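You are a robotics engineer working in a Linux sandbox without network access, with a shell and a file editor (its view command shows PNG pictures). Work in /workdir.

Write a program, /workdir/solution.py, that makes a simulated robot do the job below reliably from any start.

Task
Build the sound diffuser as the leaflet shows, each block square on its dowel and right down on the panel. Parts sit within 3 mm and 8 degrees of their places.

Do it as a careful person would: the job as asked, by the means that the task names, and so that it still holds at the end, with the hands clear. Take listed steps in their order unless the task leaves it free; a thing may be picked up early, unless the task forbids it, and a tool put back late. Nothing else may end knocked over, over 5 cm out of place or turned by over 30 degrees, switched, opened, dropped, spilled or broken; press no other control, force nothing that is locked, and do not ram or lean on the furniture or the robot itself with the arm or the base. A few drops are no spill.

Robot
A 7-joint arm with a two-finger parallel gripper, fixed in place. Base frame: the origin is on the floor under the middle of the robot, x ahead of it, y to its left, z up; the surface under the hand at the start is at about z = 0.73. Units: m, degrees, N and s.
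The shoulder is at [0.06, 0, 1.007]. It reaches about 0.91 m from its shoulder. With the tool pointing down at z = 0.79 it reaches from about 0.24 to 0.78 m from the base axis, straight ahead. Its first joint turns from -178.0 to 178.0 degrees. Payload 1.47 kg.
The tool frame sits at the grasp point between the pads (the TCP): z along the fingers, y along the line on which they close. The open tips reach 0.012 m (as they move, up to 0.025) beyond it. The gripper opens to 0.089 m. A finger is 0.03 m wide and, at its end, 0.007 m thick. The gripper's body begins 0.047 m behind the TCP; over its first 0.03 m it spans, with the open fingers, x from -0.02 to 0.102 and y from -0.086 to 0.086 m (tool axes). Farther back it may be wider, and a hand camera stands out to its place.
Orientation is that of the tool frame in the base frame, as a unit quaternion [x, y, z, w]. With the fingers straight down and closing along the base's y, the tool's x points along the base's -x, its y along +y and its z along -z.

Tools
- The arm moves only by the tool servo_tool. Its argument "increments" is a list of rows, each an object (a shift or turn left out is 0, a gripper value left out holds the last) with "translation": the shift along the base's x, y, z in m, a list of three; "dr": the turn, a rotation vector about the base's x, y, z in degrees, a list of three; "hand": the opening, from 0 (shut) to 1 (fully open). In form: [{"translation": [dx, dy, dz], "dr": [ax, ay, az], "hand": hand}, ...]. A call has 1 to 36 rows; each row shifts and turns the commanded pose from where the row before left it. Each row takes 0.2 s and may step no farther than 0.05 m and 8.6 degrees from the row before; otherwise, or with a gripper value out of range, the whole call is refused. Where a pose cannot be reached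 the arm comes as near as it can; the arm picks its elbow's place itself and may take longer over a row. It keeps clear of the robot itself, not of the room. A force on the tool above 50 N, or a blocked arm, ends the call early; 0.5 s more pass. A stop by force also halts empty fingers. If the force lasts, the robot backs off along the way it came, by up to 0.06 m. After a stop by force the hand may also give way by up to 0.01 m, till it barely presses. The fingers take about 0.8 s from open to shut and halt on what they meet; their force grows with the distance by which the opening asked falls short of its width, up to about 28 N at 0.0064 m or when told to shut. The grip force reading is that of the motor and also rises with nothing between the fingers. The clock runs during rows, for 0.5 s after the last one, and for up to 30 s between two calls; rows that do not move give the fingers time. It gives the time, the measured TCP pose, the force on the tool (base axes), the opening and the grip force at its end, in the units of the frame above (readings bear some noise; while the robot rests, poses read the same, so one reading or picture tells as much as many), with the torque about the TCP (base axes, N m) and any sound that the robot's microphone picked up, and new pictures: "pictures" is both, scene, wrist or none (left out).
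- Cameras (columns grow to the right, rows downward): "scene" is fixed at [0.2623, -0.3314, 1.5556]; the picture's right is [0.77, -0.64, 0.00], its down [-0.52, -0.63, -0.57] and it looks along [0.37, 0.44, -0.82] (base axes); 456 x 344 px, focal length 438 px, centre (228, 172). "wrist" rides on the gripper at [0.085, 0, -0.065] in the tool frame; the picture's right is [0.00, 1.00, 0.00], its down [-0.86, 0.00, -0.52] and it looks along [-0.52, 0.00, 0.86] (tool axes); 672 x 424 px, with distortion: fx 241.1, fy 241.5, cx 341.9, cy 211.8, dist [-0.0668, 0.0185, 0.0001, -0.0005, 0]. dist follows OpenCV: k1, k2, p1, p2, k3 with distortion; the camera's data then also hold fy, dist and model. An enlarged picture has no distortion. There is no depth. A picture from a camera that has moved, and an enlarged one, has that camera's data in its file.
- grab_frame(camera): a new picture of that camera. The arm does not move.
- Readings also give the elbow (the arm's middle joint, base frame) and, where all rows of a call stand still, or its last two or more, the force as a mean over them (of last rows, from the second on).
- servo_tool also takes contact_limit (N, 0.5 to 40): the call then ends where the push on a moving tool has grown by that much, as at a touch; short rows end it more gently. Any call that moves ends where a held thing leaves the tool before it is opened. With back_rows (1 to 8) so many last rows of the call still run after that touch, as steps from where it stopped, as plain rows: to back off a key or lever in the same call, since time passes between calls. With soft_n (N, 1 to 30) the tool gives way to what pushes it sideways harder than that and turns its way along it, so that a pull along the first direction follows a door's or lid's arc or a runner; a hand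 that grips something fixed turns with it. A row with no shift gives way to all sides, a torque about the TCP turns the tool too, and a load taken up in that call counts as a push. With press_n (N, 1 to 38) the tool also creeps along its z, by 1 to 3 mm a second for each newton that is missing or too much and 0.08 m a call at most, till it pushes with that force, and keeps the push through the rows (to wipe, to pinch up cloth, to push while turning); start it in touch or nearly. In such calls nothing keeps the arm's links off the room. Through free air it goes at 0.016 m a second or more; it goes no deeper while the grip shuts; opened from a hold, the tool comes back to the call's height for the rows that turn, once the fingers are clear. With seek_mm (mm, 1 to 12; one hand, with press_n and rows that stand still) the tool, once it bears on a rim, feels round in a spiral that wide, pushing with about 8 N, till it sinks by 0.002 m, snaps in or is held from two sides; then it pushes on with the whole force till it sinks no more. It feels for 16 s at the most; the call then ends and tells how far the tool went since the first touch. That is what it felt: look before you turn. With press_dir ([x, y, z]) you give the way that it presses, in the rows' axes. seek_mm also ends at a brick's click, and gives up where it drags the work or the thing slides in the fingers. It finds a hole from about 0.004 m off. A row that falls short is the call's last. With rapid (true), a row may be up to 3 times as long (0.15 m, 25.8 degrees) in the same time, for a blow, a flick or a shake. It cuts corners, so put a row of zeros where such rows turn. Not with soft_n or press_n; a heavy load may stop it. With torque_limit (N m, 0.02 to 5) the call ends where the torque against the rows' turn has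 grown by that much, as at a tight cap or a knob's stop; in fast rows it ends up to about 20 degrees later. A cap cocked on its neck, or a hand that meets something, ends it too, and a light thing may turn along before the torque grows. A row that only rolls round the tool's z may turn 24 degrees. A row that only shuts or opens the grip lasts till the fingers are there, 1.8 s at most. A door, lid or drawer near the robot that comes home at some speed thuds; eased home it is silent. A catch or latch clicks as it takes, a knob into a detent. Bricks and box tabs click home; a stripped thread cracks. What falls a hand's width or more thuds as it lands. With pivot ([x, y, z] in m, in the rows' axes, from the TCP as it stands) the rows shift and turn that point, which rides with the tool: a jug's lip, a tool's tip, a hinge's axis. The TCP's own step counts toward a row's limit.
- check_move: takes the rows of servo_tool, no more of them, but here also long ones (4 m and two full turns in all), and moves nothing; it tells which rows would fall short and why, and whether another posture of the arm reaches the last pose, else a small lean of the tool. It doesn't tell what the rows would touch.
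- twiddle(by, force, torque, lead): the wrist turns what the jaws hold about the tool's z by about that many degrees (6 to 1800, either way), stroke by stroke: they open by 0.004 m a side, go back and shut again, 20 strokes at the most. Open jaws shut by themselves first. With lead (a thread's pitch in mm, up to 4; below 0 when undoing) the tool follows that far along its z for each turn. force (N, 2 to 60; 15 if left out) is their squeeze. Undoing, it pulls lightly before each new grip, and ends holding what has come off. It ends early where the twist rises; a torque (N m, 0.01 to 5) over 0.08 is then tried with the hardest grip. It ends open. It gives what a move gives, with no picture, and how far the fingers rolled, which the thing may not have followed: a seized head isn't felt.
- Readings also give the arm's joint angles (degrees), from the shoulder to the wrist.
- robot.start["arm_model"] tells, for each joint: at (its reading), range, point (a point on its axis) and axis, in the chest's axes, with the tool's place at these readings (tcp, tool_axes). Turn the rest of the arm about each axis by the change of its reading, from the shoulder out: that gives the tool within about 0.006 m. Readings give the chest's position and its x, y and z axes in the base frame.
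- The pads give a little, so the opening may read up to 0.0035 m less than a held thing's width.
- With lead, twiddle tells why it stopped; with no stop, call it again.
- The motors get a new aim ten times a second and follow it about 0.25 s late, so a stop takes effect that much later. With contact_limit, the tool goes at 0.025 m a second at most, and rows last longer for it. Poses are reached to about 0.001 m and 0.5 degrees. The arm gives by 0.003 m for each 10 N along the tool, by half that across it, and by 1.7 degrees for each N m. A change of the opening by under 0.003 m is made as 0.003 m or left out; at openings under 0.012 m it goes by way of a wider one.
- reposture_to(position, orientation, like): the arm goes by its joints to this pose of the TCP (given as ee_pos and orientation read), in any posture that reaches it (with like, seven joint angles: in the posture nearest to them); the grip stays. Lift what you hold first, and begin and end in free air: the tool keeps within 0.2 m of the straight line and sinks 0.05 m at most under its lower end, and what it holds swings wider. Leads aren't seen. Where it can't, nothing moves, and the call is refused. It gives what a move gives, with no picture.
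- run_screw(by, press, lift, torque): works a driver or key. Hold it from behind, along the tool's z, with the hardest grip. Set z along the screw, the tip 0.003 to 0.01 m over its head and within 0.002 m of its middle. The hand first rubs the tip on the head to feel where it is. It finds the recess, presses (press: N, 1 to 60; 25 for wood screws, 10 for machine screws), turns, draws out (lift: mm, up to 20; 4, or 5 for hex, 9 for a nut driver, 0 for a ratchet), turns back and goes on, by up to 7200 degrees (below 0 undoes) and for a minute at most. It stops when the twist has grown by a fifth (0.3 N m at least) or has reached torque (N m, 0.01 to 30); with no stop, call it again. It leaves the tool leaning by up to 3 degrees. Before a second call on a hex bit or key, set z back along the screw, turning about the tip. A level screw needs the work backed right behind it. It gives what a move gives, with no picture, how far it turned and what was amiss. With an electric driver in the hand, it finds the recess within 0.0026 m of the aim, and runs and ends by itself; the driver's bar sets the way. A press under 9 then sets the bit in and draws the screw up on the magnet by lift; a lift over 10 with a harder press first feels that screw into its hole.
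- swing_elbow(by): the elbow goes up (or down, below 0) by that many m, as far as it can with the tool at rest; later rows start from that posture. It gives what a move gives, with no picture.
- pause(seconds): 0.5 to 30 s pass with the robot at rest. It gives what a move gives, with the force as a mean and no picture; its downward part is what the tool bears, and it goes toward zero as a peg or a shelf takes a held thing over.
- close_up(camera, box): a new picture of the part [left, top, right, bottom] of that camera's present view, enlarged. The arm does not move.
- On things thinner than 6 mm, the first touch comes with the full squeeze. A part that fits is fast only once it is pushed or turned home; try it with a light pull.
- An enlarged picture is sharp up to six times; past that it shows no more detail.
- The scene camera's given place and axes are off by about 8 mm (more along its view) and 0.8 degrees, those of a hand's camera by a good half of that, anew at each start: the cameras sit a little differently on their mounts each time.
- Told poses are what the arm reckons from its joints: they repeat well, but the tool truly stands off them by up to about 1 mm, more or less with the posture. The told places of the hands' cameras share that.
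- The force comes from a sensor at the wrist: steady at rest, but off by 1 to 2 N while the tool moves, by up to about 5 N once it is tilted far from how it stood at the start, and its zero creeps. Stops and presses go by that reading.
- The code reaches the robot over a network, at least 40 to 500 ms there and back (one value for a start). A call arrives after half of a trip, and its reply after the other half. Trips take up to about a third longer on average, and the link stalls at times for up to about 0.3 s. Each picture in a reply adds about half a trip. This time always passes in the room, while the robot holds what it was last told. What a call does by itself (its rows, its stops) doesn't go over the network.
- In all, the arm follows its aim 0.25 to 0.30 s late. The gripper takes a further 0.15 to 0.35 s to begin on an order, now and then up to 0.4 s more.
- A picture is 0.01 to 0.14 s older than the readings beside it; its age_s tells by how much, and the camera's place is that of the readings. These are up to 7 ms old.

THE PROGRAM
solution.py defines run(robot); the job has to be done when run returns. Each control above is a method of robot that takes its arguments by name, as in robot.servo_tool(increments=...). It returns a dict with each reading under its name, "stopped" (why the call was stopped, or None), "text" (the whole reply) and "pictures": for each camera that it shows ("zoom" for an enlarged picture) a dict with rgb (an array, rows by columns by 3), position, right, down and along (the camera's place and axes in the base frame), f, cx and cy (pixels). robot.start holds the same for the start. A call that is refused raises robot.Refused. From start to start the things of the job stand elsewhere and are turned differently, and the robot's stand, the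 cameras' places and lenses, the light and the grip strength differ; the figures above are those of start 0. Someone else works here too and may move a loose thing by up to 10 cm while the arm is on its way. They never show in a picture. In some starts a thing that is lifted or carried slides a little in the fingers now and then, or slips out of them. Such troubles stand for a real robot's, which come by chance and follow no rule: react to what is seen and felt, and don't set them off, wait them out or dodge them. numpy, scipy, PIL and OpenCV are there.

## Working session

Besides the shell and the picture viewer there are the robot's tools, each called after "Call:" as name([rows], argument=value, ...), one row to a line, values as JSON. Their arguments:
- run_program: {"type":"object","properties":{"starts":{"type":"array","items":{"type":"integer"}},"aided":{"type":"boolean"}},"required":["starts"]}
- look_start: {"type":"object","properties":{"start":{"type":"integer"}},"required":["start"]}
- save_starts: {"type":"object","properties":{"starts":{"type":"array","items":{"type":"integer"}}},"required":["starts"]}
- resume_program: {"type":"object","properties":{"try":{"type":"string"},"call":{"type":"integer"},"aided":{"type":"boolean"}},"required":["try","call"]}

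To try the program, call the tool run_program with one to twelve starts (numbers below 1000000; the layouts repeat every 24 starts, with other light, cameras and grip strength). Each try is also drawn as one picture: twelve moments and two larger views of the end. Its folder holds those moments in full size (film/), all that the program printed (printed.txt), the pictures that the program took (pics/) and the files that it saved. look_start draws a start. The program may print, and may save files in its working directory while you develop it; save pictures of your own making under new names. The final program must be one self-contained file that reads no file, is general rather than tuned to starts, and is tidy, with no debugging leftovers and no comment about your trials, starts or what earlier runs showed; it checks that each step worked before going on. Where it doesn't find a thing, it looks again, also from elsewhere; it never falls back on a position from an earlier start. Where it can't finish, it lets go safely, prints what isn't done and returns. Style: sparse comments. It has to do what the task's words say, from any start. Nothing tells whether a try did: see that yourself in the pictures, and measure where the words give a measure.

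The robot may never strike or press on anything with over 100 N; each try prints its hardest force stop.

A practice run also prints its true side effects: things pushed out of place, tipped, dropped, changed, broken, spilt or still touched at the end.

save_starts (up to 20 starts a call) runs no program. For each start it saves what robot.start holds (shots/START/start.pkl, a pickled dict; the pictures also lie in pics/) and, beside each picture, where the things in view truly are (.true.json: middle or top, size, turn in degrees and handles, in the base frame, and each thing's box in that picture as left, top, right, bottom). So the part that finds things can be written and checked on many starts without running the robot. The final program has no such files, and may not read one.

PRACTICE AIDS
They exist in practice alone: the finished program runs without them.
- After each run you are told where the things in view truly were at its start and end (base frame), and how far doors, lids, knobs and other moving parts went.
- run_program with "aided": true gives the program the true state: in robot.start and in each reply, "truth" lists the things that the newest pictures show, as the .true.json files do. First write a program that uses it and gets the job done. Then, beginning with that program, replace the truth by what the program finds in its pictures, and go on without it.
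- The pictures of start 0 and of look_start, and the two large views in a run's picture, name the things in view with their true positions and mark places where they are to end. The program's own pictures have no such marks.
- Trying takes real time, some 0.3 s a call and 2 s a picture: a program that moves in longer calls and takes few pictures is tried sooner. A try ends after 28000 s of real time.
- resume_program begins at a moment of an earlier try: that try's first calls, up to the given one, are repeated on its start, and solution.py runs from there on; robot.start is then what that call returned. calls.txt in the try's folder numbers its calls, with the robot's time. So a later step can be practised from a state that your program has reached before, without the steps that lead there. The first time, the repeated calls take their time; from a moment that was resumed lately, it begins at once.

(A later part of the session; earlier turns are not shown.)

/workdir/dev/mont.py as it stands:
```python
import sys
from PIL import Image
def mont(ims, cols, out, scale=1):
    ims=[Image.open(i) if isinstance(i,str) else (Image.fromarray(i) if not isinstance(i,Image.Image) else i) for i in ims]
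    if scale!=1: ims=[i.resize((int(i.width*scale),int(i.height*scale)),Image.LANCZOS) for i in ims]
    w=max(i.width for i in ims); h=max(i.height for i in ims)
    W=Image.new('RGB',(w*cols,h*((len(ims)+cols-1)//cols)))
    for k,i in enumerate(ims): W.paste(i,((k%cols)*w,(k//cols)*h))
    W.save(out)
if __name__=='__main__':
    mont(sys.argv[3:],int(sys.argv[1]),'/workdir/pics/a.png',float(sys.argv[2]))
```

View /workdir/pics/a.png

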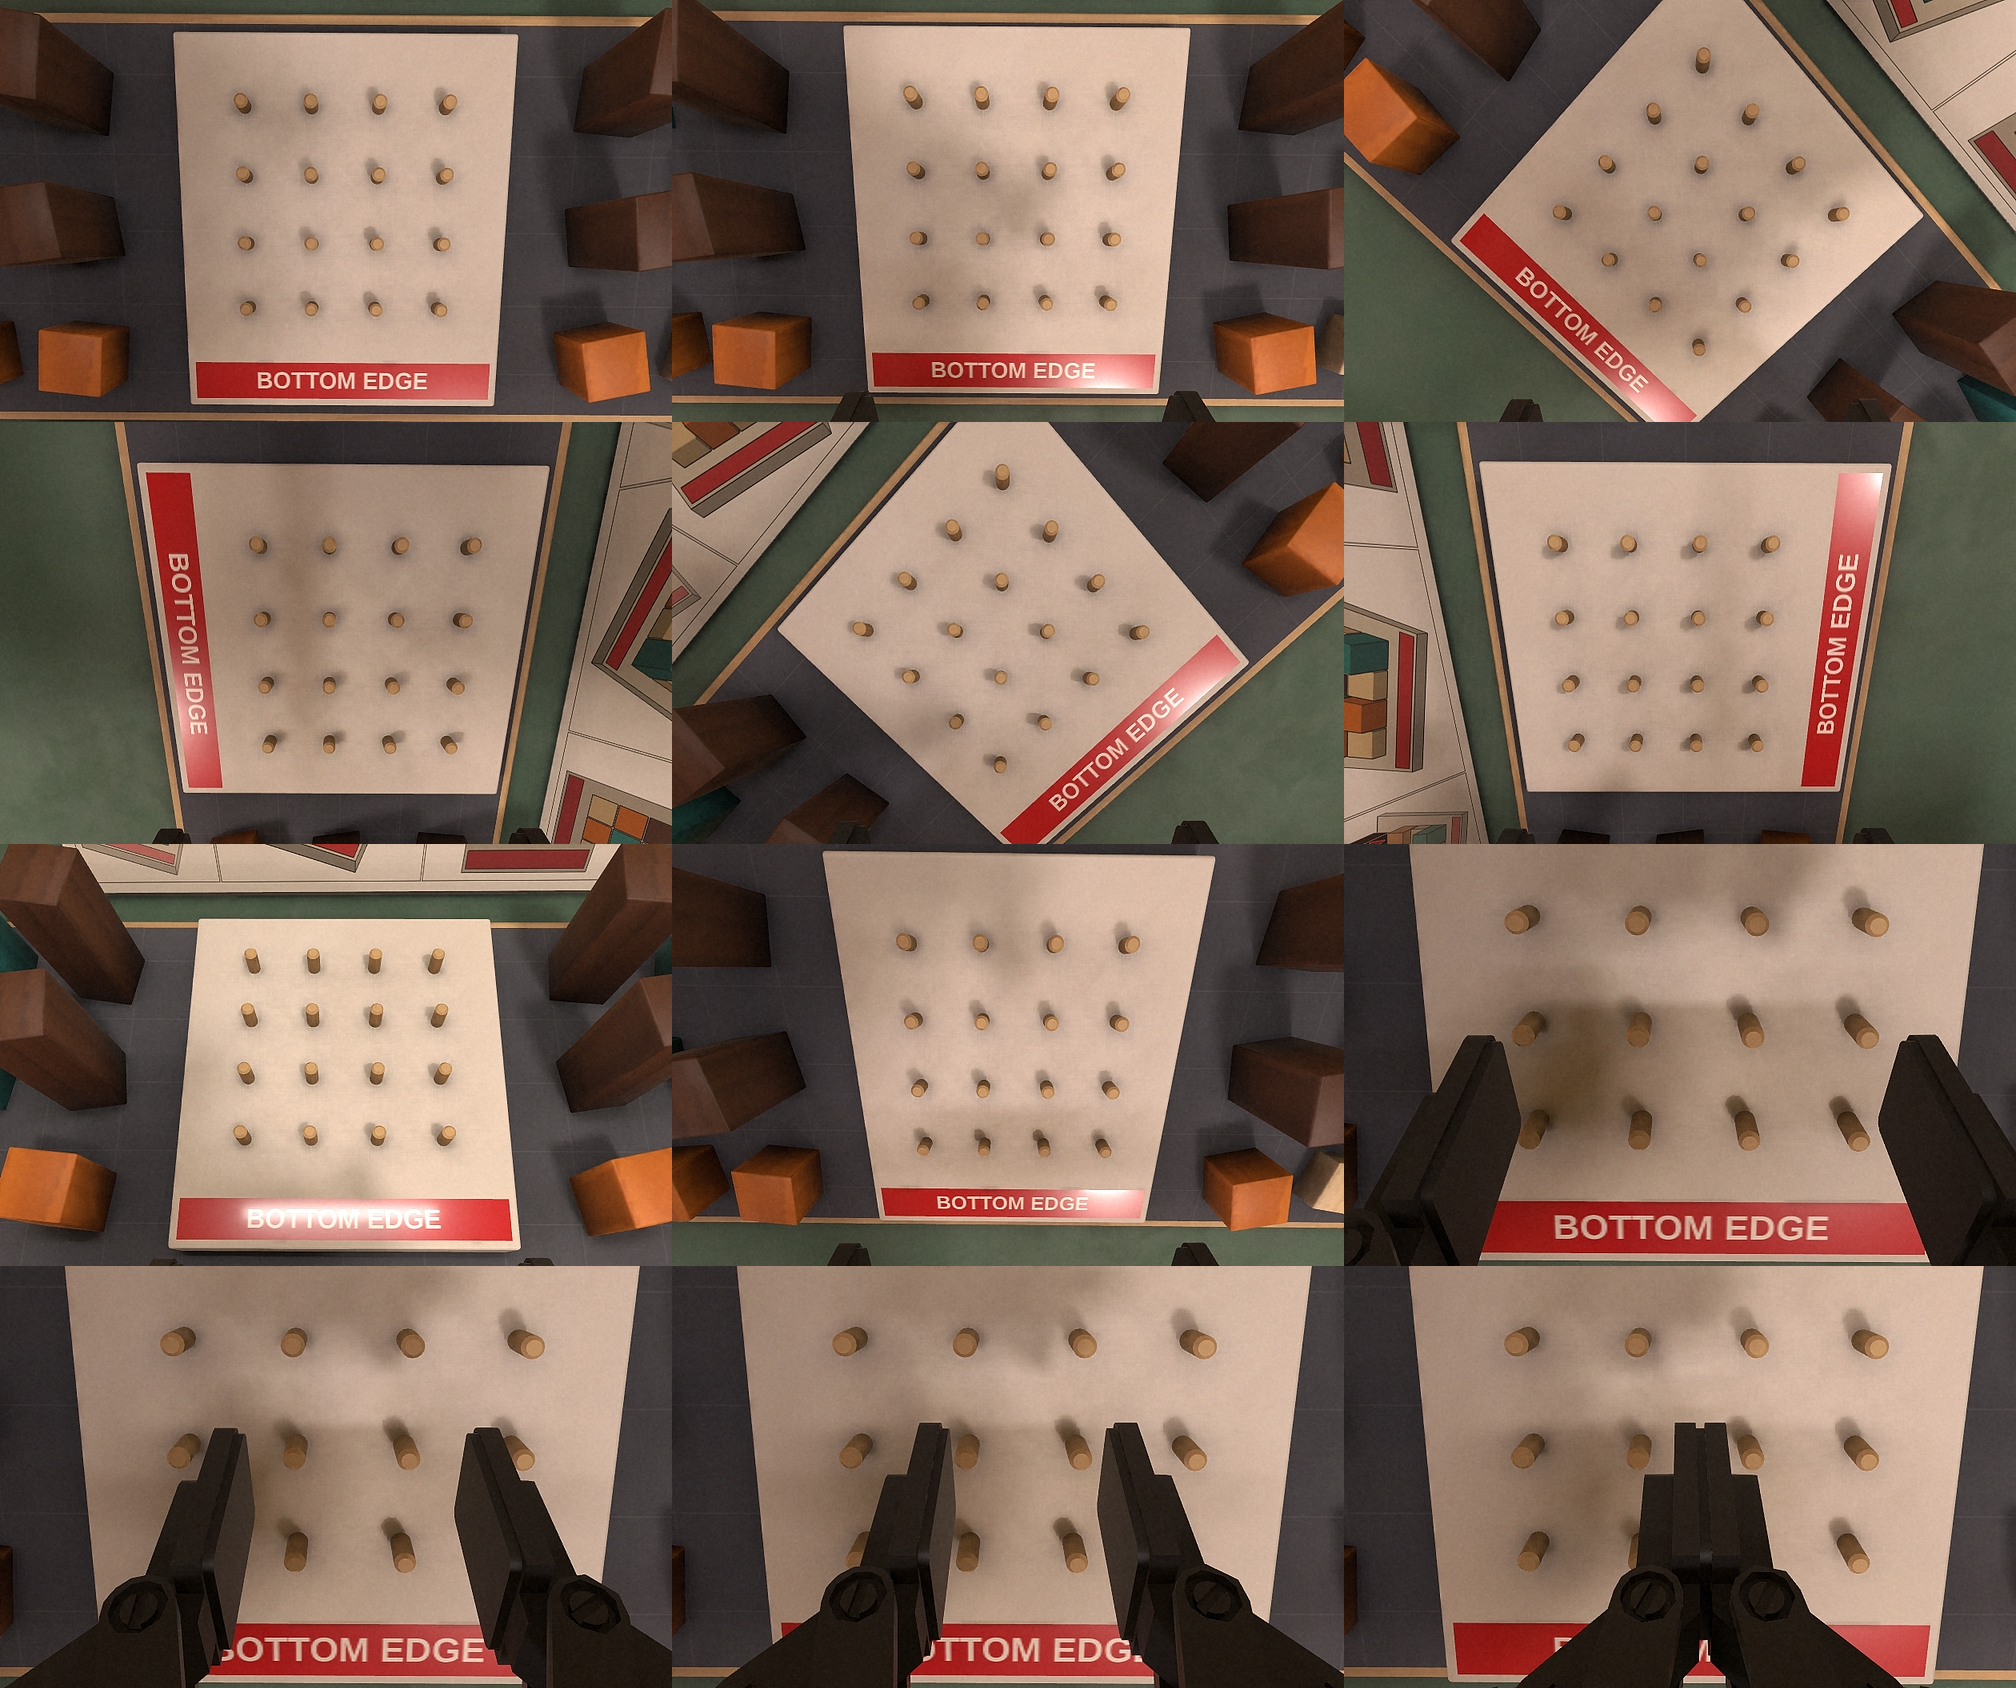

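```bash
cd /workdir; cat > dev/ba.py <<'EOF'
import sys, pickle, numpy as np, cv2
from scipy.optimize import least_squares
from scipy.spatial.transform import Rotation as Rot
from scipy.ndimage import map_coordinates, gaussian_filter1d
sys.path.insert(0,'dev'); from mont import mont
L=pickle.load(open(sys.argv[1]+'/log.pkl','rb'))
V=[l for l in L if l['tag']=='cal']
T=[t for t in V[0]['rr']['truth'] if 'panel' in t['name']][0]; print(T)
def cam(pic,X):
    R=np.array([pic['right'],pic['down'],pic['along']]).T
    R=Rot.from_matrix(R).as_matrix()
    return R@Rot.from_rotvec(X[3:6]).as_matrix(), pic['position']+R@X[:3]
def proj(pic,X,P):
    R,t=cam(pic,X); q=(P-t)@R
    return q[:,:2]/q[:,2:]*pic['f']*(1+X[6])+[pic['cx']-.5,pic['cy']-.5]
names='px py yaw ztop W Lx off pitch hmid s0 s1 sw'.split()
def w(G,P): return P@Rot.from_euler('z',G[2]).as_matrix().T+[G[0],G[1],G[3]]
def edges(G):
    a,b=G[5]/2,G[4]/2
    c=np.array([[-a,-b,0],[a,-b,0],[a,b,0],[-a,b,0]])-[0,0,0.0003]
    s=np.array([[G[9],-G[11]/2,0],[G[10],-G[11]/2,0],[G[10],G[11]/2,0],[G[9],G[11]/2,0]])
    E=[]
    for q in (c,s):
        for i in range(4): E.append((q[i],q[(i+1)%4]))
    return E
def dow(G): return np.array([[G[6]+(i-1.5)*G[7],(j-1.5)*G[7],G[8]] for i in range(4) for j in range(4)])
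G=np.array([T['centre'][0],T['centre'][1],np.radians(T['yaw']+90),0.758,0.2,0.224,0.012,0.04,0.009,-0.108,-0.085,0.192]); X=np.zeros(7)
ts=np.linspace(.08,.92,14)
for it,rad in enumerate([22,14,8,4,4]):
    obs=[];dobs=[]
    for vi,v in enumerate(V):
        pic=v['pic']; im=cv2.GaussianBlur(pic['rgb'].astype(np.float32),(0,0),0.8)
        Rc,tc=cam(pic,X)
        for ei,(a,b) in enumerate(edges(G)):
            if ei>=4 and it<2: continue
            P=w(G,a+(b-a)*ts[:,None]); uv=proj(pic,X,P); d=uv[-1]-uv[0]; d/=np.linalg.norm(d); n=np.array([d[1],-d[0]])
            cen=proj(pic,X,w(G,np.array([[0,0,0.]] if ei<4 else [[(G[9]+G[10])/2,0,0]])))[0]
            if (uv[0]-cen)@n<0: n=-n
            out=w(G,np.array([(a+b)/2]))[0]-w(G,np.zeros((1,3)))[0]; out[2]=0
            if ei<4 and (tc-P[7])@out>0: continue
            r=rad if ei<4 else min(rad,3 if it>2 or ei!=5 else 8)
            s=np.arange(-r,r+.01,.25)
            for k,u in enumerate(uv):
                q=u+s[:,None]*n
                if q.min()<1 or q[:,0].max()>670 or q[:,1].max()>420: continue
                pr=np.mean([map_coordinates(im[...,1]/255,(q+d*o)[:,::-1].T,order=1)**2.2 for o in (-2,-1,0,1,2)],0)**(1/2.2)*255
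                g=gaussian_filter1d(pr,2,order=1)*(-1 if ei<4 else 1); j=g.argmax()
                if g[j]>2 and 0<j<len(s)-1: obs.append((vi,ei,ts[k],u+n*(s[j]+.125*(g[j-1]-g[j+1])/(g[j-1]-2*g[j]+g[j+1])),n))
        if it>=2:
            sat=(im[...,0]-im[...,2])/im.sum(2)
            for k,u in enumerate(proj(pic,X,w(G,dow(G)))):
                x,y=u.round().astype(int)
                if x<22 or y<22 or y>400 or x>650: continue
                pa=sat[y-20:y+21,x-20:x+21]; m=pa>(np.median(pa)+np.percentile(pa,96))/2
                n,lab,st,ce=cv2.connectedComponentsWithStats(m.astype(np.uint8))
                j=1+st[1:,4].argmax(); dobs.append((vi,k,ce[j]+[x-20,y-20]))
    def res(z,split=False):
        X=z[:7]; g=z[7:]; E=edges(g); D=w(g,dow(g)); r=[];r2=[]
        for vi,v in enumerate(V):
            o=[q for q in obs if q[0]==vi]
            P=np.array([E[q[1]][0]+(E[q[1]][1]-E[q[1]][0])*q[2] for q in o])
            uv=proj(v['pic'],X,w(g,P)); r.append(((uv-np.array([q[3] for q in o]))*np.array([q[4] for q in o])).sum(1))
            o=[q for q in dobs if q[0]==vi]
            if o: r2.append((proj(v['pic'],X,D[[q[1] for q in o]])-np.array([q[2] for q in o])).ravel())
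        if split: return r,r2
        pri=(g-G)*(np.array([0,0,0,0,1e4,1e4,1,1,1,1,1,1]) if it<2 else 1)
        return np.concatenate(r+r2+[pri,X[:3]/0.01,X[3:6]/0.02,[X[6]*(1e4 if len(sys.argv)<3 else 1)]])
    z=least_squares(res,np.r_[X,G],loss='soft_l1',f_scale=.5,x_scale=1e-3).x; X,G=z[:7],z[7:]
r,r2=res(z,True)
print('X mm',(X[:3]*1e3).round(2),'deg',np.degrees(X[3:6]).round(3),'f',X[6])
print({n:round(g*1e3,2) for n,g in zip(names,G)})
print([round(np.median(abs(q)),2) for q in r],[q.reshape(-1,2).mean(0).round(2).tolist() for q in r2],[q.reshape(-1,2).std(0).round(2).tolist() for q in r2])
for v in V[:3]:
    R=Rot.from_quat(v['r']['orientation']).as_matrix(); Rc,tc=cam(v['pic'],np.zeros(7)); R2,t2=cam(v['pic'],X)
    print('told mount',(R.T@(tc-v['r']['ee_pos'])*1e3).round(2),(R.T@Rc)[:,2].round(4),'fit',(R.T@(t2-v['r']['ee_pos'])*1e3).round(2),(R.T@R2)[:,2].round(4))
pickle.dump(X,open(sys.argv[1]+'/X.pkl','wb'))
EOF
python3 dev/ba.py runs/006_start0; python3 dev/ba.py runs/006_start3; python3 dev/ba.py runs/006_start3 f;python3 dev/ba.py runs/006_start0 f
```

```text
{'name': 'diffuser back panel', 'centre': [0.672, 0.081, 0.757], 'size': [0.2, 0.224, 0.037], 'yaw': -90.0, 'tilt': 0, 'foot_top_z': [0.739, 0.776]}
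X mm [ -3.55  -1.25 -13.  ] deg [-0.272  0.16  -0.758] f -4.949555149992094e-07
{'px': np.float64(673.28), 'py': np.float64(80.27), 'yaw': np.float64(8.12), 'ztop': np.float64(759.99), 'W': np.float64(199.47), 'Lx': np.float64(223.45), 'off': np.float64(12.09), 'pitch': np.float64(39.64), 'hmid': np.float64(7.44), 's0': np.float64(-107.29), 's1': np.float64(-83.32), 'sw': np.float64(190.62)}
[np.float64(0.12), np.float64(0.08), np.float64(0.22), np.float64(0.13), np.float64(0.08), np.float64(0.21), np.float64(0.25), np.float64(0.12)] [[-0.1, 0.11], [0.06, -0.0], [0.11, 0.07], [-0.24, -0.18], [0.09, -0.11], [-0.28, -0.04], [0.47, -0.11], [-0.4, 0.04]] [[0.09, 0.1], [0.12, 0.11], [0.18, 0.15], [0.12, 0.17], [0.14, 0.1], [0.17, 0.13], [0.11, 0.27], [0.19, 0.27]]
told mount [ 85.92   0.3  -64.31] [-5.163e-01  6.000e-04  8.564e-01] fit [ 93.69  -3.26 -74.8 ] [-0.5203  0.0034  0.854 ]
told mount [ 85.91   0.2  -64.03] [-0.5171  0.0012  0.8559] fit [ 93.69  -3.37 -74.51] [-0.5211  0.0041  0.8535]
told mount [ 85.49   0.61 -64.35] [-0.5162  0.0011  0.8565] fit [ 93.27  -2.95 -74.83] [-0.5202  0.004   0.854 ]
{'name': 'diffuser back panel', 'centre': [0.62, 0.086, 0.757], 'size': [0.2, 0.224, 0.037], 'yaw': -91.0, 'tilt': 0, 'foot_top_z': [0.739, 0.776]}
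X mm [ 3.09 -3.92 -3.05] deg [ 0.152 -0.957  4.418] f -7.465542609110039e-06
{'px': np.float64(619.69), 'py': np.float64(85.01), 'yaw': np.float64(-101.47), 'ztop': np.float64(764.91), 'W': np.float64(199.28), 'Lx': np.float64(223.31), 'off': np.float64(11.99), 'pitch': np.float64(39.53), 'hmid': np.float64(8.0), 's0': np.float64(-106.91), 's1': np.float64(-83.21), 'sw': np.float64(189.81)}
[np.float64(0.15), np.float64(0.45), np.float64(0.73), np.float64(0.57), np.float64(0.19), np.float64(0.28), np.float64(1.47), np.float64(0.84)] [[-0.2, -0.43], [-1.0, -0.22], [0.08, -0.46], [0.25, -0.42], [-0.04, -0.0], [1.45, -0.37], [-3.81, 0.46], [2.55, 0.58]] [[0.12, 0.15], [0.15, 0.22], [0.25, 0.32], [0.55, 0.32], [0.21, 0.22], [0.25, 0.29], [0.59, 1.33], [0.49, 0.44]]
told mount [ 86.75  -0.28 -65.97] [-0.5184 -0.002   0.8551] fit [ 91.68   2.82 -66.55] [-0.5155 -0.0186  0.8567]
told mount [ 8.733e+01  2.000e-02 -6.608e+01] [-0.5172 -0.0018  0.8559] fit [ 92.26   3.11 -66.66] [-0.5143 -0.0184  0.8574]
told mount [ 87.04   0.15 -65.43] [-0.5179 -0.0012  0.8555] fit [ 91.97   3.24 -66.01] [-0.515  -0.0178  0.857 ]
{'name': 'diffuser back panel', 'centre': [0.62, 0.086, 0.757], 'size': [0.2, 0.224, 0.037], 'yaw': -91.0, 'tilt': 0, 'foot_top_z': [0.739, 0.776]}
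X mm [ 3.15 -3.65 -3.52] deg [ 0.053 -0.922  4.246] f -0.013313000331954004
{'px': np.float64(619.66), 'py': np.float64(84.98), 'yaw': np.float64(-98.25), 'ztop': np.float64(765.76), 'W': np.float64(201.52), 'Lx': np.float64(225.77), 'off': np.float64(12.25), 'pitch': np.float64(40.05), 'hmid': np.float64(7.43), 's0': np.float64(-108.1), 's1': np.float64(-84.1), 'sw': np.float64(192.17)}
[np.float64(0.09), np.float64(0.46), np.float64(0.71), np.float64(0.65), np.float64(0.21), np.float64(0.34), np.float64(1.33), np.float64(1.01)] [[-0.19, -0.21], [-1.03, -0.27], [0.15, -0.44], [0.31, -0.25], [-0.14, 0.03], [1.3, -0.25], [-3.84, 0.56], [2.52, 0.55]] [[0.12, 0.17], [0.17, 0.24], [0.28, 0.27], [0.54, 0.26], [0.23, 0.26], [0.2, 0.27], [0.56, 1.31], [0.43, 0.46]]
told mount [ 86.75  -0.28 -65.97] [-0.5184 -0.002   0.8551] fit [ 91.69   2.87 -67.08] [-0.5171 -0.018   0.8558]
told mount [ 8.733e+01  2.000e-02 -6.608e+01] [-0.5172 -0.0018  0.8559] fit [ 92.27   3.17 -67.2 ] [-0.5158 -0.0179  0.8565]
told mount [ 87.04   0.15 -65.43] [-0.5179 -0.0012  0.8555] fit [ 91.98   3.3  -66.54] [-0.5165 -0.0172  0.8561]
{'name': 'diffuser back panel', 'centre': [0.672, 0.081, 0.757], 'size': [0.2, 0.224, 0.037], 'yaw': -90.0, 'tilt': 0, 'foot_top_z': [0.739, 0.776]}
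X mm [ -3.55  -1.23 -13.02] deg [-0.275  0.16  -0.758] f -0.0004850076939390408
{'px': np.float64(673.28), 'py': np.float64(80.27), 'yaw': np.float64(8.12), 'ztop': np.float64(760.01), 'W': np.float64(199.56), 'Lx': np.float64(223.54), 'off': np.float64(12.1), 'pitch': np.float64(39.66), 'hmid': np.float64(7.43), 's0': np.float64(-107.34), 's1': np.float64(-83.36), 'sw': np.float64(190.71)}
[np.float64(0.12), np.float64(0.08), np.float64(0.22), np.float64(0.13), np.float64(0.08), np.float64(0.22), np.float64(0.25), np.float64(0.11)] [[-0.1, 0.12], [0.06, -0.0], [0.11, 0.07], [-0.24, -0.17], [0.09, -0.1], [-0.28, -0.03], [0.47, -0.11], [-0.4, 0.04]] [[0.09, 0.1], [0.12, 0.11], [0.18, 0.15], [0.12, 0.17], [0.14, 0.1], [0.17, 0.13], [0.11, 0.27], [0.19, 0.27]]
told mount [ 85.92   0.3  -64.31] [-5.163e-01  6.000e-04  8.564e-01] fit [ 93.69  -3.26 -74.82] [-0.5203  0.0034  0.8539]
told mount [ 85.91   0.2  -64.03] [-0.5171  0.0012  0.8559] fit [ 93.69  -3.37 -74.53] [-0.5212  0.0041  0.8534]
told mount [ 85.49   0.61 -64.35] [-0.5162  0.0011  0.8565] fit [ 93.26  -2.96 -74.86] [-0.5203  0.004   0.854 ]
```

```bash
cd /workdir; head -12 runs/006_start3/out.txt; python3 dev/mont.py 3 0.7 runs/006_start3/pics/00[0-2]*wrist.png $(ls runs/006_start3/pics/*zoom.png | head -10)
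```

```text
go [0.5461 0.086  0.9964] err [-0.3  0.3  0.8] [0.23 0.04 0.04] J [27.3, -10.0, -15.3, 128.9, -10.3, 41.6, 18.5] F [0.4, -0.5, -0.1] w 0.0888 None t 5.0
go [0.5505 0.086  0.9066] err [-0.  -0.4 -0.6] [-0.38  0.04  0.17] J [26.3, -1.2, -15.9, 136.3, -8.2, 25.3, 17.4] F [0.1, -0.4, 0.0] w 0.0888 None t 6.9
go [0.5705 0.0365 0.9165] err [0.8 0.1 0.6] [ 0.01  0.21 -0.24] J [20.5, 3.2, -20.7, 126.8, 24.9, 38.3, -63.3] F [-0.3, -0.4, -0.3] w 0.0888 None t 9.7
go [0.62   0.046  0.9362] err [ 0.2 -0.2 -0.3] [ 0.01 -0.08 -0.01] J [18.1, 20.0, -19.9, 97.8, 18.5, 64.7, -98.9] F [-0.5, -0.1, -0.1] w 0.0888 None t 12.4
go [0.5705 0.1355 0.9165] err [-0.7 -0.1 -0.6] [-0.19 -0.12 -0.26] J [48.6, 9.9, -29.1, 118.6, -18.4, 45.6, 77.2] F [0.5, -0.3, 0.4] w 0.0888 None t 17.8
go [0.62   0.126  0.9362] err [ 0.4  0.5 -0.4] [ 0.06 -0.29  0.43] J [43.7, 27.7, -34.3, 90.3, 5.8, 68.9, 100.4] F [-0.3, 0.1, 0.3] w 0.0888 None t 20.5
go [0.4798 0.086  0.8897] err [ 0.4  0.6 -0.1] [ 0.03  0.03 -0.36] J [49.4, -15.8, -43.6, 152.3, -117.9, 13.9, 115.4] F [0.1, -0.8, -0.3] w 0.0888 None t 24.6
go [0.5937 0.086  0.9292] err [0.1 0.  0.4] [-0.1  -0.07 -0.23] J [60.1, 20.1, -56.3, 109.1, 19.6, 56.0, -4.4] F [0.2, 0.2, 0.0] w 0.0888 None t 27.3
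go [0.62  0.086 0.87 ] err [-0.1 -0.4 -0.5] [0.03 0.04 0.47] J [58.5, 22.5, -49.8, 122.0, 28.7, 25.8, -9.7] F [0.0, -0.6, 0.3] w 0.0888 None t 29.4
zero [0.6196, 0.0852, 0.8698] [0.985, -0.003, 0.174, 0.002] 30.3
zero [0.6197, 0.0852, 0.8698] [0.985, -0.003, 0.174, 0.002] 31.4
zero [0.6197, 0.0852, 0.8698] [0.985, -0.003, 0.174, 0.002] 32.4
```

View /workdir/pics/a.png

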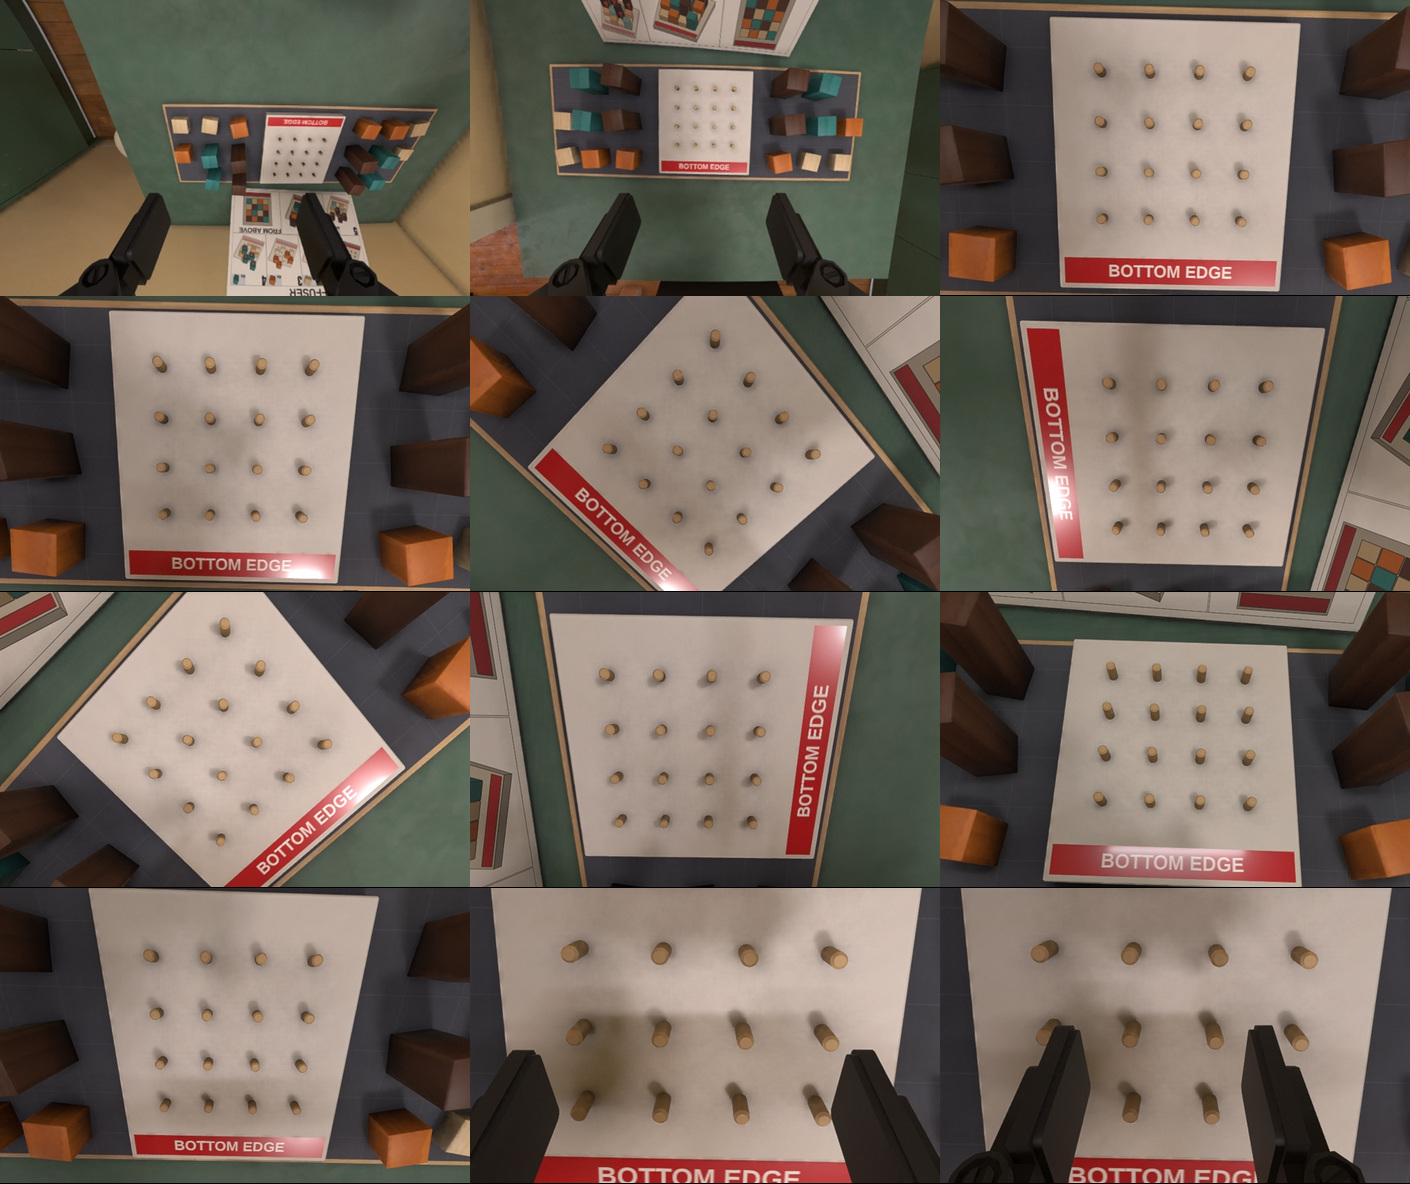

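```bash
cd /workdir; cat >> dev/ba.py <<'EOF'
print('per view')
G0=G.copy(); 
for vi,v in enumerate(V):
    E=edges(G); D=dow(G)
    o=[q for q in obs if q[0]==vi]; od=[q for q in dobs if q[0]==vi]
    P=np.array([E[q[1]][0]+(E[q[1]][1]-E[q[1]][0])*q[2] for q in o])
    g=G.copy(); g[:4]=[T['centre'][0],T['centre'][1],np.radians(T['yaw']+90),0.76]
    def rr(x):
        x=np.r_[x,0]
        uv=proj(v['pic'],x,w(g,P))
        return np.r_[((uv-np.array([q[3] for q in o]))*np.array([q[4] for q in o])).sum(1),(proj(v['pic'],x,w(g,D[[q[1] for q in od]]))-np.array([q[2] for q in od])).ravel()]
    s=least_squares(rr,np.zeros(6),loss='soft_l1',f_scale=.3,x_scale=1e-3)
    print(vi,(s.x[:3]*1e3).round(1),np.degrees(s.x[3:]).round(2),np.median(abs(s.fun)).round(2),len(o),len(od), v['pic']['age_s'])
EOF
python3 dev/ba.py runs/006_start0 | tail -9; python3 dev/ba.py runs/006_start3 | tail -9
```

```text
per view
0 [ -4.6   0.1 -12.7] [-0.25  0.09 -0.29] 0.07 112 16 0.045
1 [ -4.6   0.2 -12.9] [-0.23  0.11 -0.26] 0.07 108 16 0.043
2 [ -5.2  -1.  -12.7] [-0.29  0.11 -0.28] 0.04 89 16 0.041
3 [ -5.3  -2.4 -13.4] [-0.34  0.11 -0.27] 0.08 109 16 0.039
4 [ -3.5   0.3 -12.7] [-0.23  0.13 -0.26] 0.06 91 16 0.039
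5 [ -3.1  -1.2 -12.7] [-0.39  0.19 -0.26] 0.07 99 16 0.037
6 [ -3.6   0.9 -13.3] [-0.08 -0.04 -0.28] 0.05 92 16 0.036
7 [ -5.3  -0.5 -12.4] [-0.36  0.22 -0.25] 0.09 102 16 0.051
per view
0 [ 1.1 -6.   1.4] [ 0.07  0.28 -0.26] 0.08 111 16 0.046
1 [ 0.7 -5.8  1.3] [ 0.03  0.28 -0.31] 0.12 104 16 0.034
2 [ 1.2 -8.7  1.4] [-0.41  0.39 -0.21] 0.09 82 16 0.025
3 [  3.  -11.    0.9] [-0.7   0.16 -0.18] 0.09 107 16 0.022
4 [ 2.7 -4.5  1.6] [ 0.15  0.03 -0.36] 0.12 82 16 0.033
5 [ 4.8 -6.   1.8] [-0.02 -0.16 -0.37] 0.12 100 16 0.043
6 [ 0.9 -4.   1.1] [-0.16  0.01 -0.57] 0.14 89 16 0.043
7 [ 1.6 -6.9  1.1] [-0.    0.45 -0.06] 0.12 100 16 0.043
```

```bash
cd /workdir; cat > dev/base.py <<'EOF'
import numpy as np, pickle, cv2, sys
from scipy.spatial.transform import Rotation as Rot

def tool_rot(yaw, lean):
    a = np.radians(lean)
    m = np.array([[np.cos(a), 0, np.sin(a)], [0, -1, 0], [np.sin(a), 0, -np.cos(a)]])
    return Rot.from_euler('z', yaw, degrees=True).as_matrix() @ m

class Arm:
    def __init__(s, robot):
        s.robot = robot; s.r = robot.start; s.log = []; s.cp = s.p; s.cR = s.R
    @property
    def p(s): return np.array(s.r['ee_pos'])
    @property
    def R(s): return Rot.from_quat(s.r['orientation']).as_matrix()
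    def go(s, p, R=None, step=0.04, hand=None, still=0, **kw):
        R = s.cR if R is None else R
        d = np.array(p) - s.cp
        rv = Rot.from_matrix(R @ s.cR.T).as_rotvec(degrees=True)
        n = max(1, int(np.ceil(max(np.linalg.norm(d) / step, np.linalg.norm(rv) / 7))))
        row = {'translation': (d / n).tolist(), 'dr': (rv / n).tolist()}
        if hand is not None: row['hand'] = hand
        s.r = s.robot.servo_tool(increments=[row] * n + [{}] * still, **kw)
        s.cp, s.cR = np.array(p, float), R
        e = Rot.from_matrix(R @ s.R.T).as_rotvec(degrees=True)
        print('go', np.round(p, 4), 'err', np.round((s.p - p) * 1000, 1), np.round(e, 1), 'J4,6', s.r['joint angles'][3::2], 'F', s.r['force'], 'w', s.r['width'], s.r['stopped'], 't', s.r['time'], kw or '')
        if s.r['stopped']: s.cp = s.p
        return s.r
    def hand(s, h, n=0):
        s.r = s.robot.servo_tool(increments=[{'hand': h}] + [{}] * n)
        print('hand', h, s.r['width'], s.r['gripper_force'], s.r['ee_pos'], s.r['force'], s.r['time'])
    def snap(s, tag, box=None, camera='wrist'):
        r = s.robot.grab_frame(camera=camera) if box is None else s.robot.close_up(camera=camera, box=box)
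        pic = list(r['pictures'].values())[0]
        s.log.append(dict(tag=tag, pic=pic, r={k: v for k, v in s.r.items() if k != 'pictures'}, rr={k: v for k, v in r.items() if k != 'pictures'}))
        return r
    def save(s):
        pickle.dump(s.log, open('log.pkl', 'wb'))
def reach(p, R):
    v = np.array(p) - 0.247 * R[:, 2] - [0.06, 0, 1.007]
    h = v @ R[:, 2]
    return np.hypot(np.linalg.norm(v - h * R[:, 2]) - 0.076, h)
EOF
cat > /tmp/r.py <<'EOF'
exec(open('/workdir/dev/base.py').read())
import json
W={}
for i in range(24):
    t=json.load(open(f'/workdir/shots/{i}/pics/000_scene.true.json'))['things']
    out=[]
    for b in t:
        p=np.array(b['centre']); p[2]=b['foot_top_z'][1]+0.008; yaw=b['yaw']+90
        if 'panel' in b['name']: p=p+[0.072,0.06,0.01]
        for a in range(0,50):
            R=tool_rot(yaw,a); q=p-0.018*R[:,2]*[1,1,0]
            if max(reach(q,R),reach(q+[0,0,.09],R))<0.632: break
        out.append((b['name'][0],a))
    print(i,' '.join(f'{n}{a}' for n,a in sorted(out) if a>0))
EOF
python3 /tmp/r.py
cat dev/base.py > solution.py; cat >> solution.py <<'EOF'
PLAN = ['tbob', 'bcto', 'otbc', 'coct']
H = dict(c=.025, o=.045, t=.065, b=.085)
def grip(top, yaw, lean, depth=0.016):
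    R = tool_rot(yaw, lean); a = np.radians(lean)
    tip = np.array(top) + Rot.from_euler('z', yaw, degrees=True).apply([depth * np.tan(a) / 2, 0, -(depth - 0.015 * np.sin(a))])
    return tip - 0.0225 * R[:, 2], R
def run(robot):
    sys.stdout = open('out.txt', 'w')
    a = Arm(robot)
    R = tool_rot(0, 25)
    a.r = robot.reposture_to(position=[0.55, 0.08, 1.03], orientation=Rot.from_matrix(R).as_quat().tolist(), like=[8, 0, 0, 90, 0, 60, 0])
    a.cp, a.cR = np.array([0.55, 0.08, 1.03]), R
    T = a.snap('survey')['truth']
    P = [t for t in T if 'panel' in t['name']][0]
    pyaw = P['yaw'] + 90.3; Pc = np.array(P['centre']); Pc[2] = 0.759
    Rp = Rot.from_euler('z', pyaw, degrees=True)
    k = 0
    offs = [(0, 0), (0, 0), (0.002, 0), (0, 0.003)] + [(0, 0)] * 12
    for c in 'co':
        cells = [(i, j) for i in range(4) for j in range(4) if PLAN[i][j] == c]
        for (i, j), b in zip(cells, [t for t in T if t['name'][0] == c]):
            print('---', c, i, j)
            top = np.array(b['centre']); top[2] = 0.739 + H[c]
            lean = 15
            p, R = grip(top, b['yaw'] + 90, lean)
            a.go([p[0], p[1], 0.89], R, hand=0.68)
            a.snap('pre')
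            a.go(p, R, contact_limit=8)
            a.hand(0)
            a.go([p[0], p[1], 0.89], R)
            top = Pc + Rp.apply([0.012 + (1.5 - i) * 0.04 + offs[k][0], (1.5 - j) * 0.04 + offs[k][1], H[c]]); k += 1
            p, R = grip(top, pyaw, lean)
            a.go([p[0], p[1], 0.89], R)
            a.go(p + [0, 0, 0.03], R)
            a.snap('hover')
            a.snap('hoverz', [230, 170, 460, 350])
            a.go(p + [0, 0, 0.022], R, contact_limit=5)
            a.go(p - [0, 0, 0.004], R, step=0.002, contact_limit=4)
            print('height', round((a.p - p)[2] * 1e3, 1), a.r['wrist_torque'])
            if (a.p - p)[2] > 0.012:
                a.r = robot.servo_tool(increments=[{}] * 4, press_n=12, seek_mm=5, press_dir=[0, 0, -1]); print(a.r['text'][:900]); a.cp = a.p
                print('height', ((a.p - p) * 1e3).round(1))
            a.go([a.cp[0], a.cp[1], p[2] - 0.008], R, step=0.002, contact_limit=15)
            print('height', round((a.p - p)[2] * 1e3, 1), a.r['wrist_torque'])
            a.hand(0.52)
            a.go([p[0], p[1], 0.89], R)
            print([(t['name'], t['centre'], t['yaw'], t['tilt']) for t in a.snap('post')['truth'] if np.linalg.norm(np.array(t['centre'][:2]) - top[:2]) < 0.02 or 'panel' in t['name']], top)
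            if k == 6: break
    a.save(); sys.stdout.close(); sys.stdout = sys.__stdout__
EOF
```

```text
0 b2 b12 c9 d1 t4 t17
1 t1 t3
2 b1 b4 b19 c1 c20 d6 t4 t26
3 b1 t7
4 b10 c14 t18
5 b4 b18 c17 d5 t5 t24
6 b2 b8 c3 t4 t13
7 b2 t8
8 b9 c8 t15
9 b1 t5
10 b3 b8 c3 t5 t13
11 b2 b11 c7 t4 t16
12 b15 c22 t24
13 
14 b11 c12 t18
15 b1 b16 c16 d3 t2 t22
16 b5 b14 c11 d4 t7 t20
17 b2 b9 c4 t4 t13
18 b6 c5 t13
19 b10 c14 t19
20 b2 b9 c5 t4 t14
21 b1 b16 c15 d3 t2 t22
22 b5 b49 t8 t9
23 b3 c1 t9
```

Call:
run_program(starts=[0], aided=true)

```text
start 0: the program ran to its end; ended at 186 s after 96 calls; force stops 0; side effects: none; picture: runs/007_start0/film.png
truly, at the start (base frame, m): diffuser back panel middle [0.672, 0.081, 0.757], turned -90.0 degrees; teal wood block middle [0.75, -0.16, 0.771], turned -102.0 degrees; brown wood block middle [0.751, -0.085, 0.781], turned -95.0 degrees; orange wood block middle [0.67, -0.234, 0.761], turned -88.0 degrees; brown wood block middle [0.671, -0.084, 0.781], turned -81.0 degrees; brown wood block middle [0.753, 0.245, 0.781], turned -99.0 degrees; cream wood block middle [0.59, -0.233, 0.751], turned -92.0 degrees; teal wood block middle [0.67, -0.159, 0.771], turned -85.0 degrees; orange wood block middle [0.591, -0.083, 0.761], turned -78.0 degrees; orange wood block middle [0.593, 0.247, 0.761], turned -96.0 degrees; teal wood block middle [0.754, 0.32, 0.771], turned -89.0 degrees; brown wood block middle [0.673, 0.246, 0.781], turned -82.0 degrees; cream wood block middle [0.59, -0.158, 0.751], turned -100.0 degrees; cream wood block middle [0.675, 0.396, 0.751], turned -93.0 degrees; orange wood block middle [0.594, 0.322, 0.761], turned -86.0 degrees; cream wood block middle [0.595,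 0.397, 0.751], turned -79.0 degrees
truly, at the end (base frame, m): diffuser back panel middle [0.666, 0.086, 0.757], turned -92.0 degrees; teal wood block middle [0.751, -0.16, 0.771], turned -102.0 degrees; brown wood block middle [0.751, -0.085, 0.781], turned -95.0 degrees; orange wood block middle [0.819, 0.06, 0.757], turned -90.0 degrees; brown wood block middle [0.671, -0.084, 0.781], turned -81.0 degrees; brown wood block middle [0.754, 0.245, 0.781], turned -99.0 degrees; cream wood block middle [0.699, 0.104, 0.773], turned -91.0 degrees; teal wood block middle [0.671, -0.159, 0.771], turned -85.0 degrees; orange wood block middle [0.717, 0.025, 0.789], turned -94.0 degrees; orange wood block middle [0.594, 0.247, 0.761], turned -96.0 degrees; teal wood block middle [0.754, 0.32, 0.771], turned -89.0 degrees; brown wood block middle [0.674, 0.246, 0.781], turned -82.0 degrees; cream wood block middle [0.656, 0.027, 0.773], turned -87.0 degrees; cream wood block middle [0.621, 0.147, 0.773], turned -90.0 degrees; orange wood block middle [0.594, 0.322, 0.761], turned -86.0 degrees; cream wood block middle [0.618, 0.068, 0.773], turned -90.0 degrees
```

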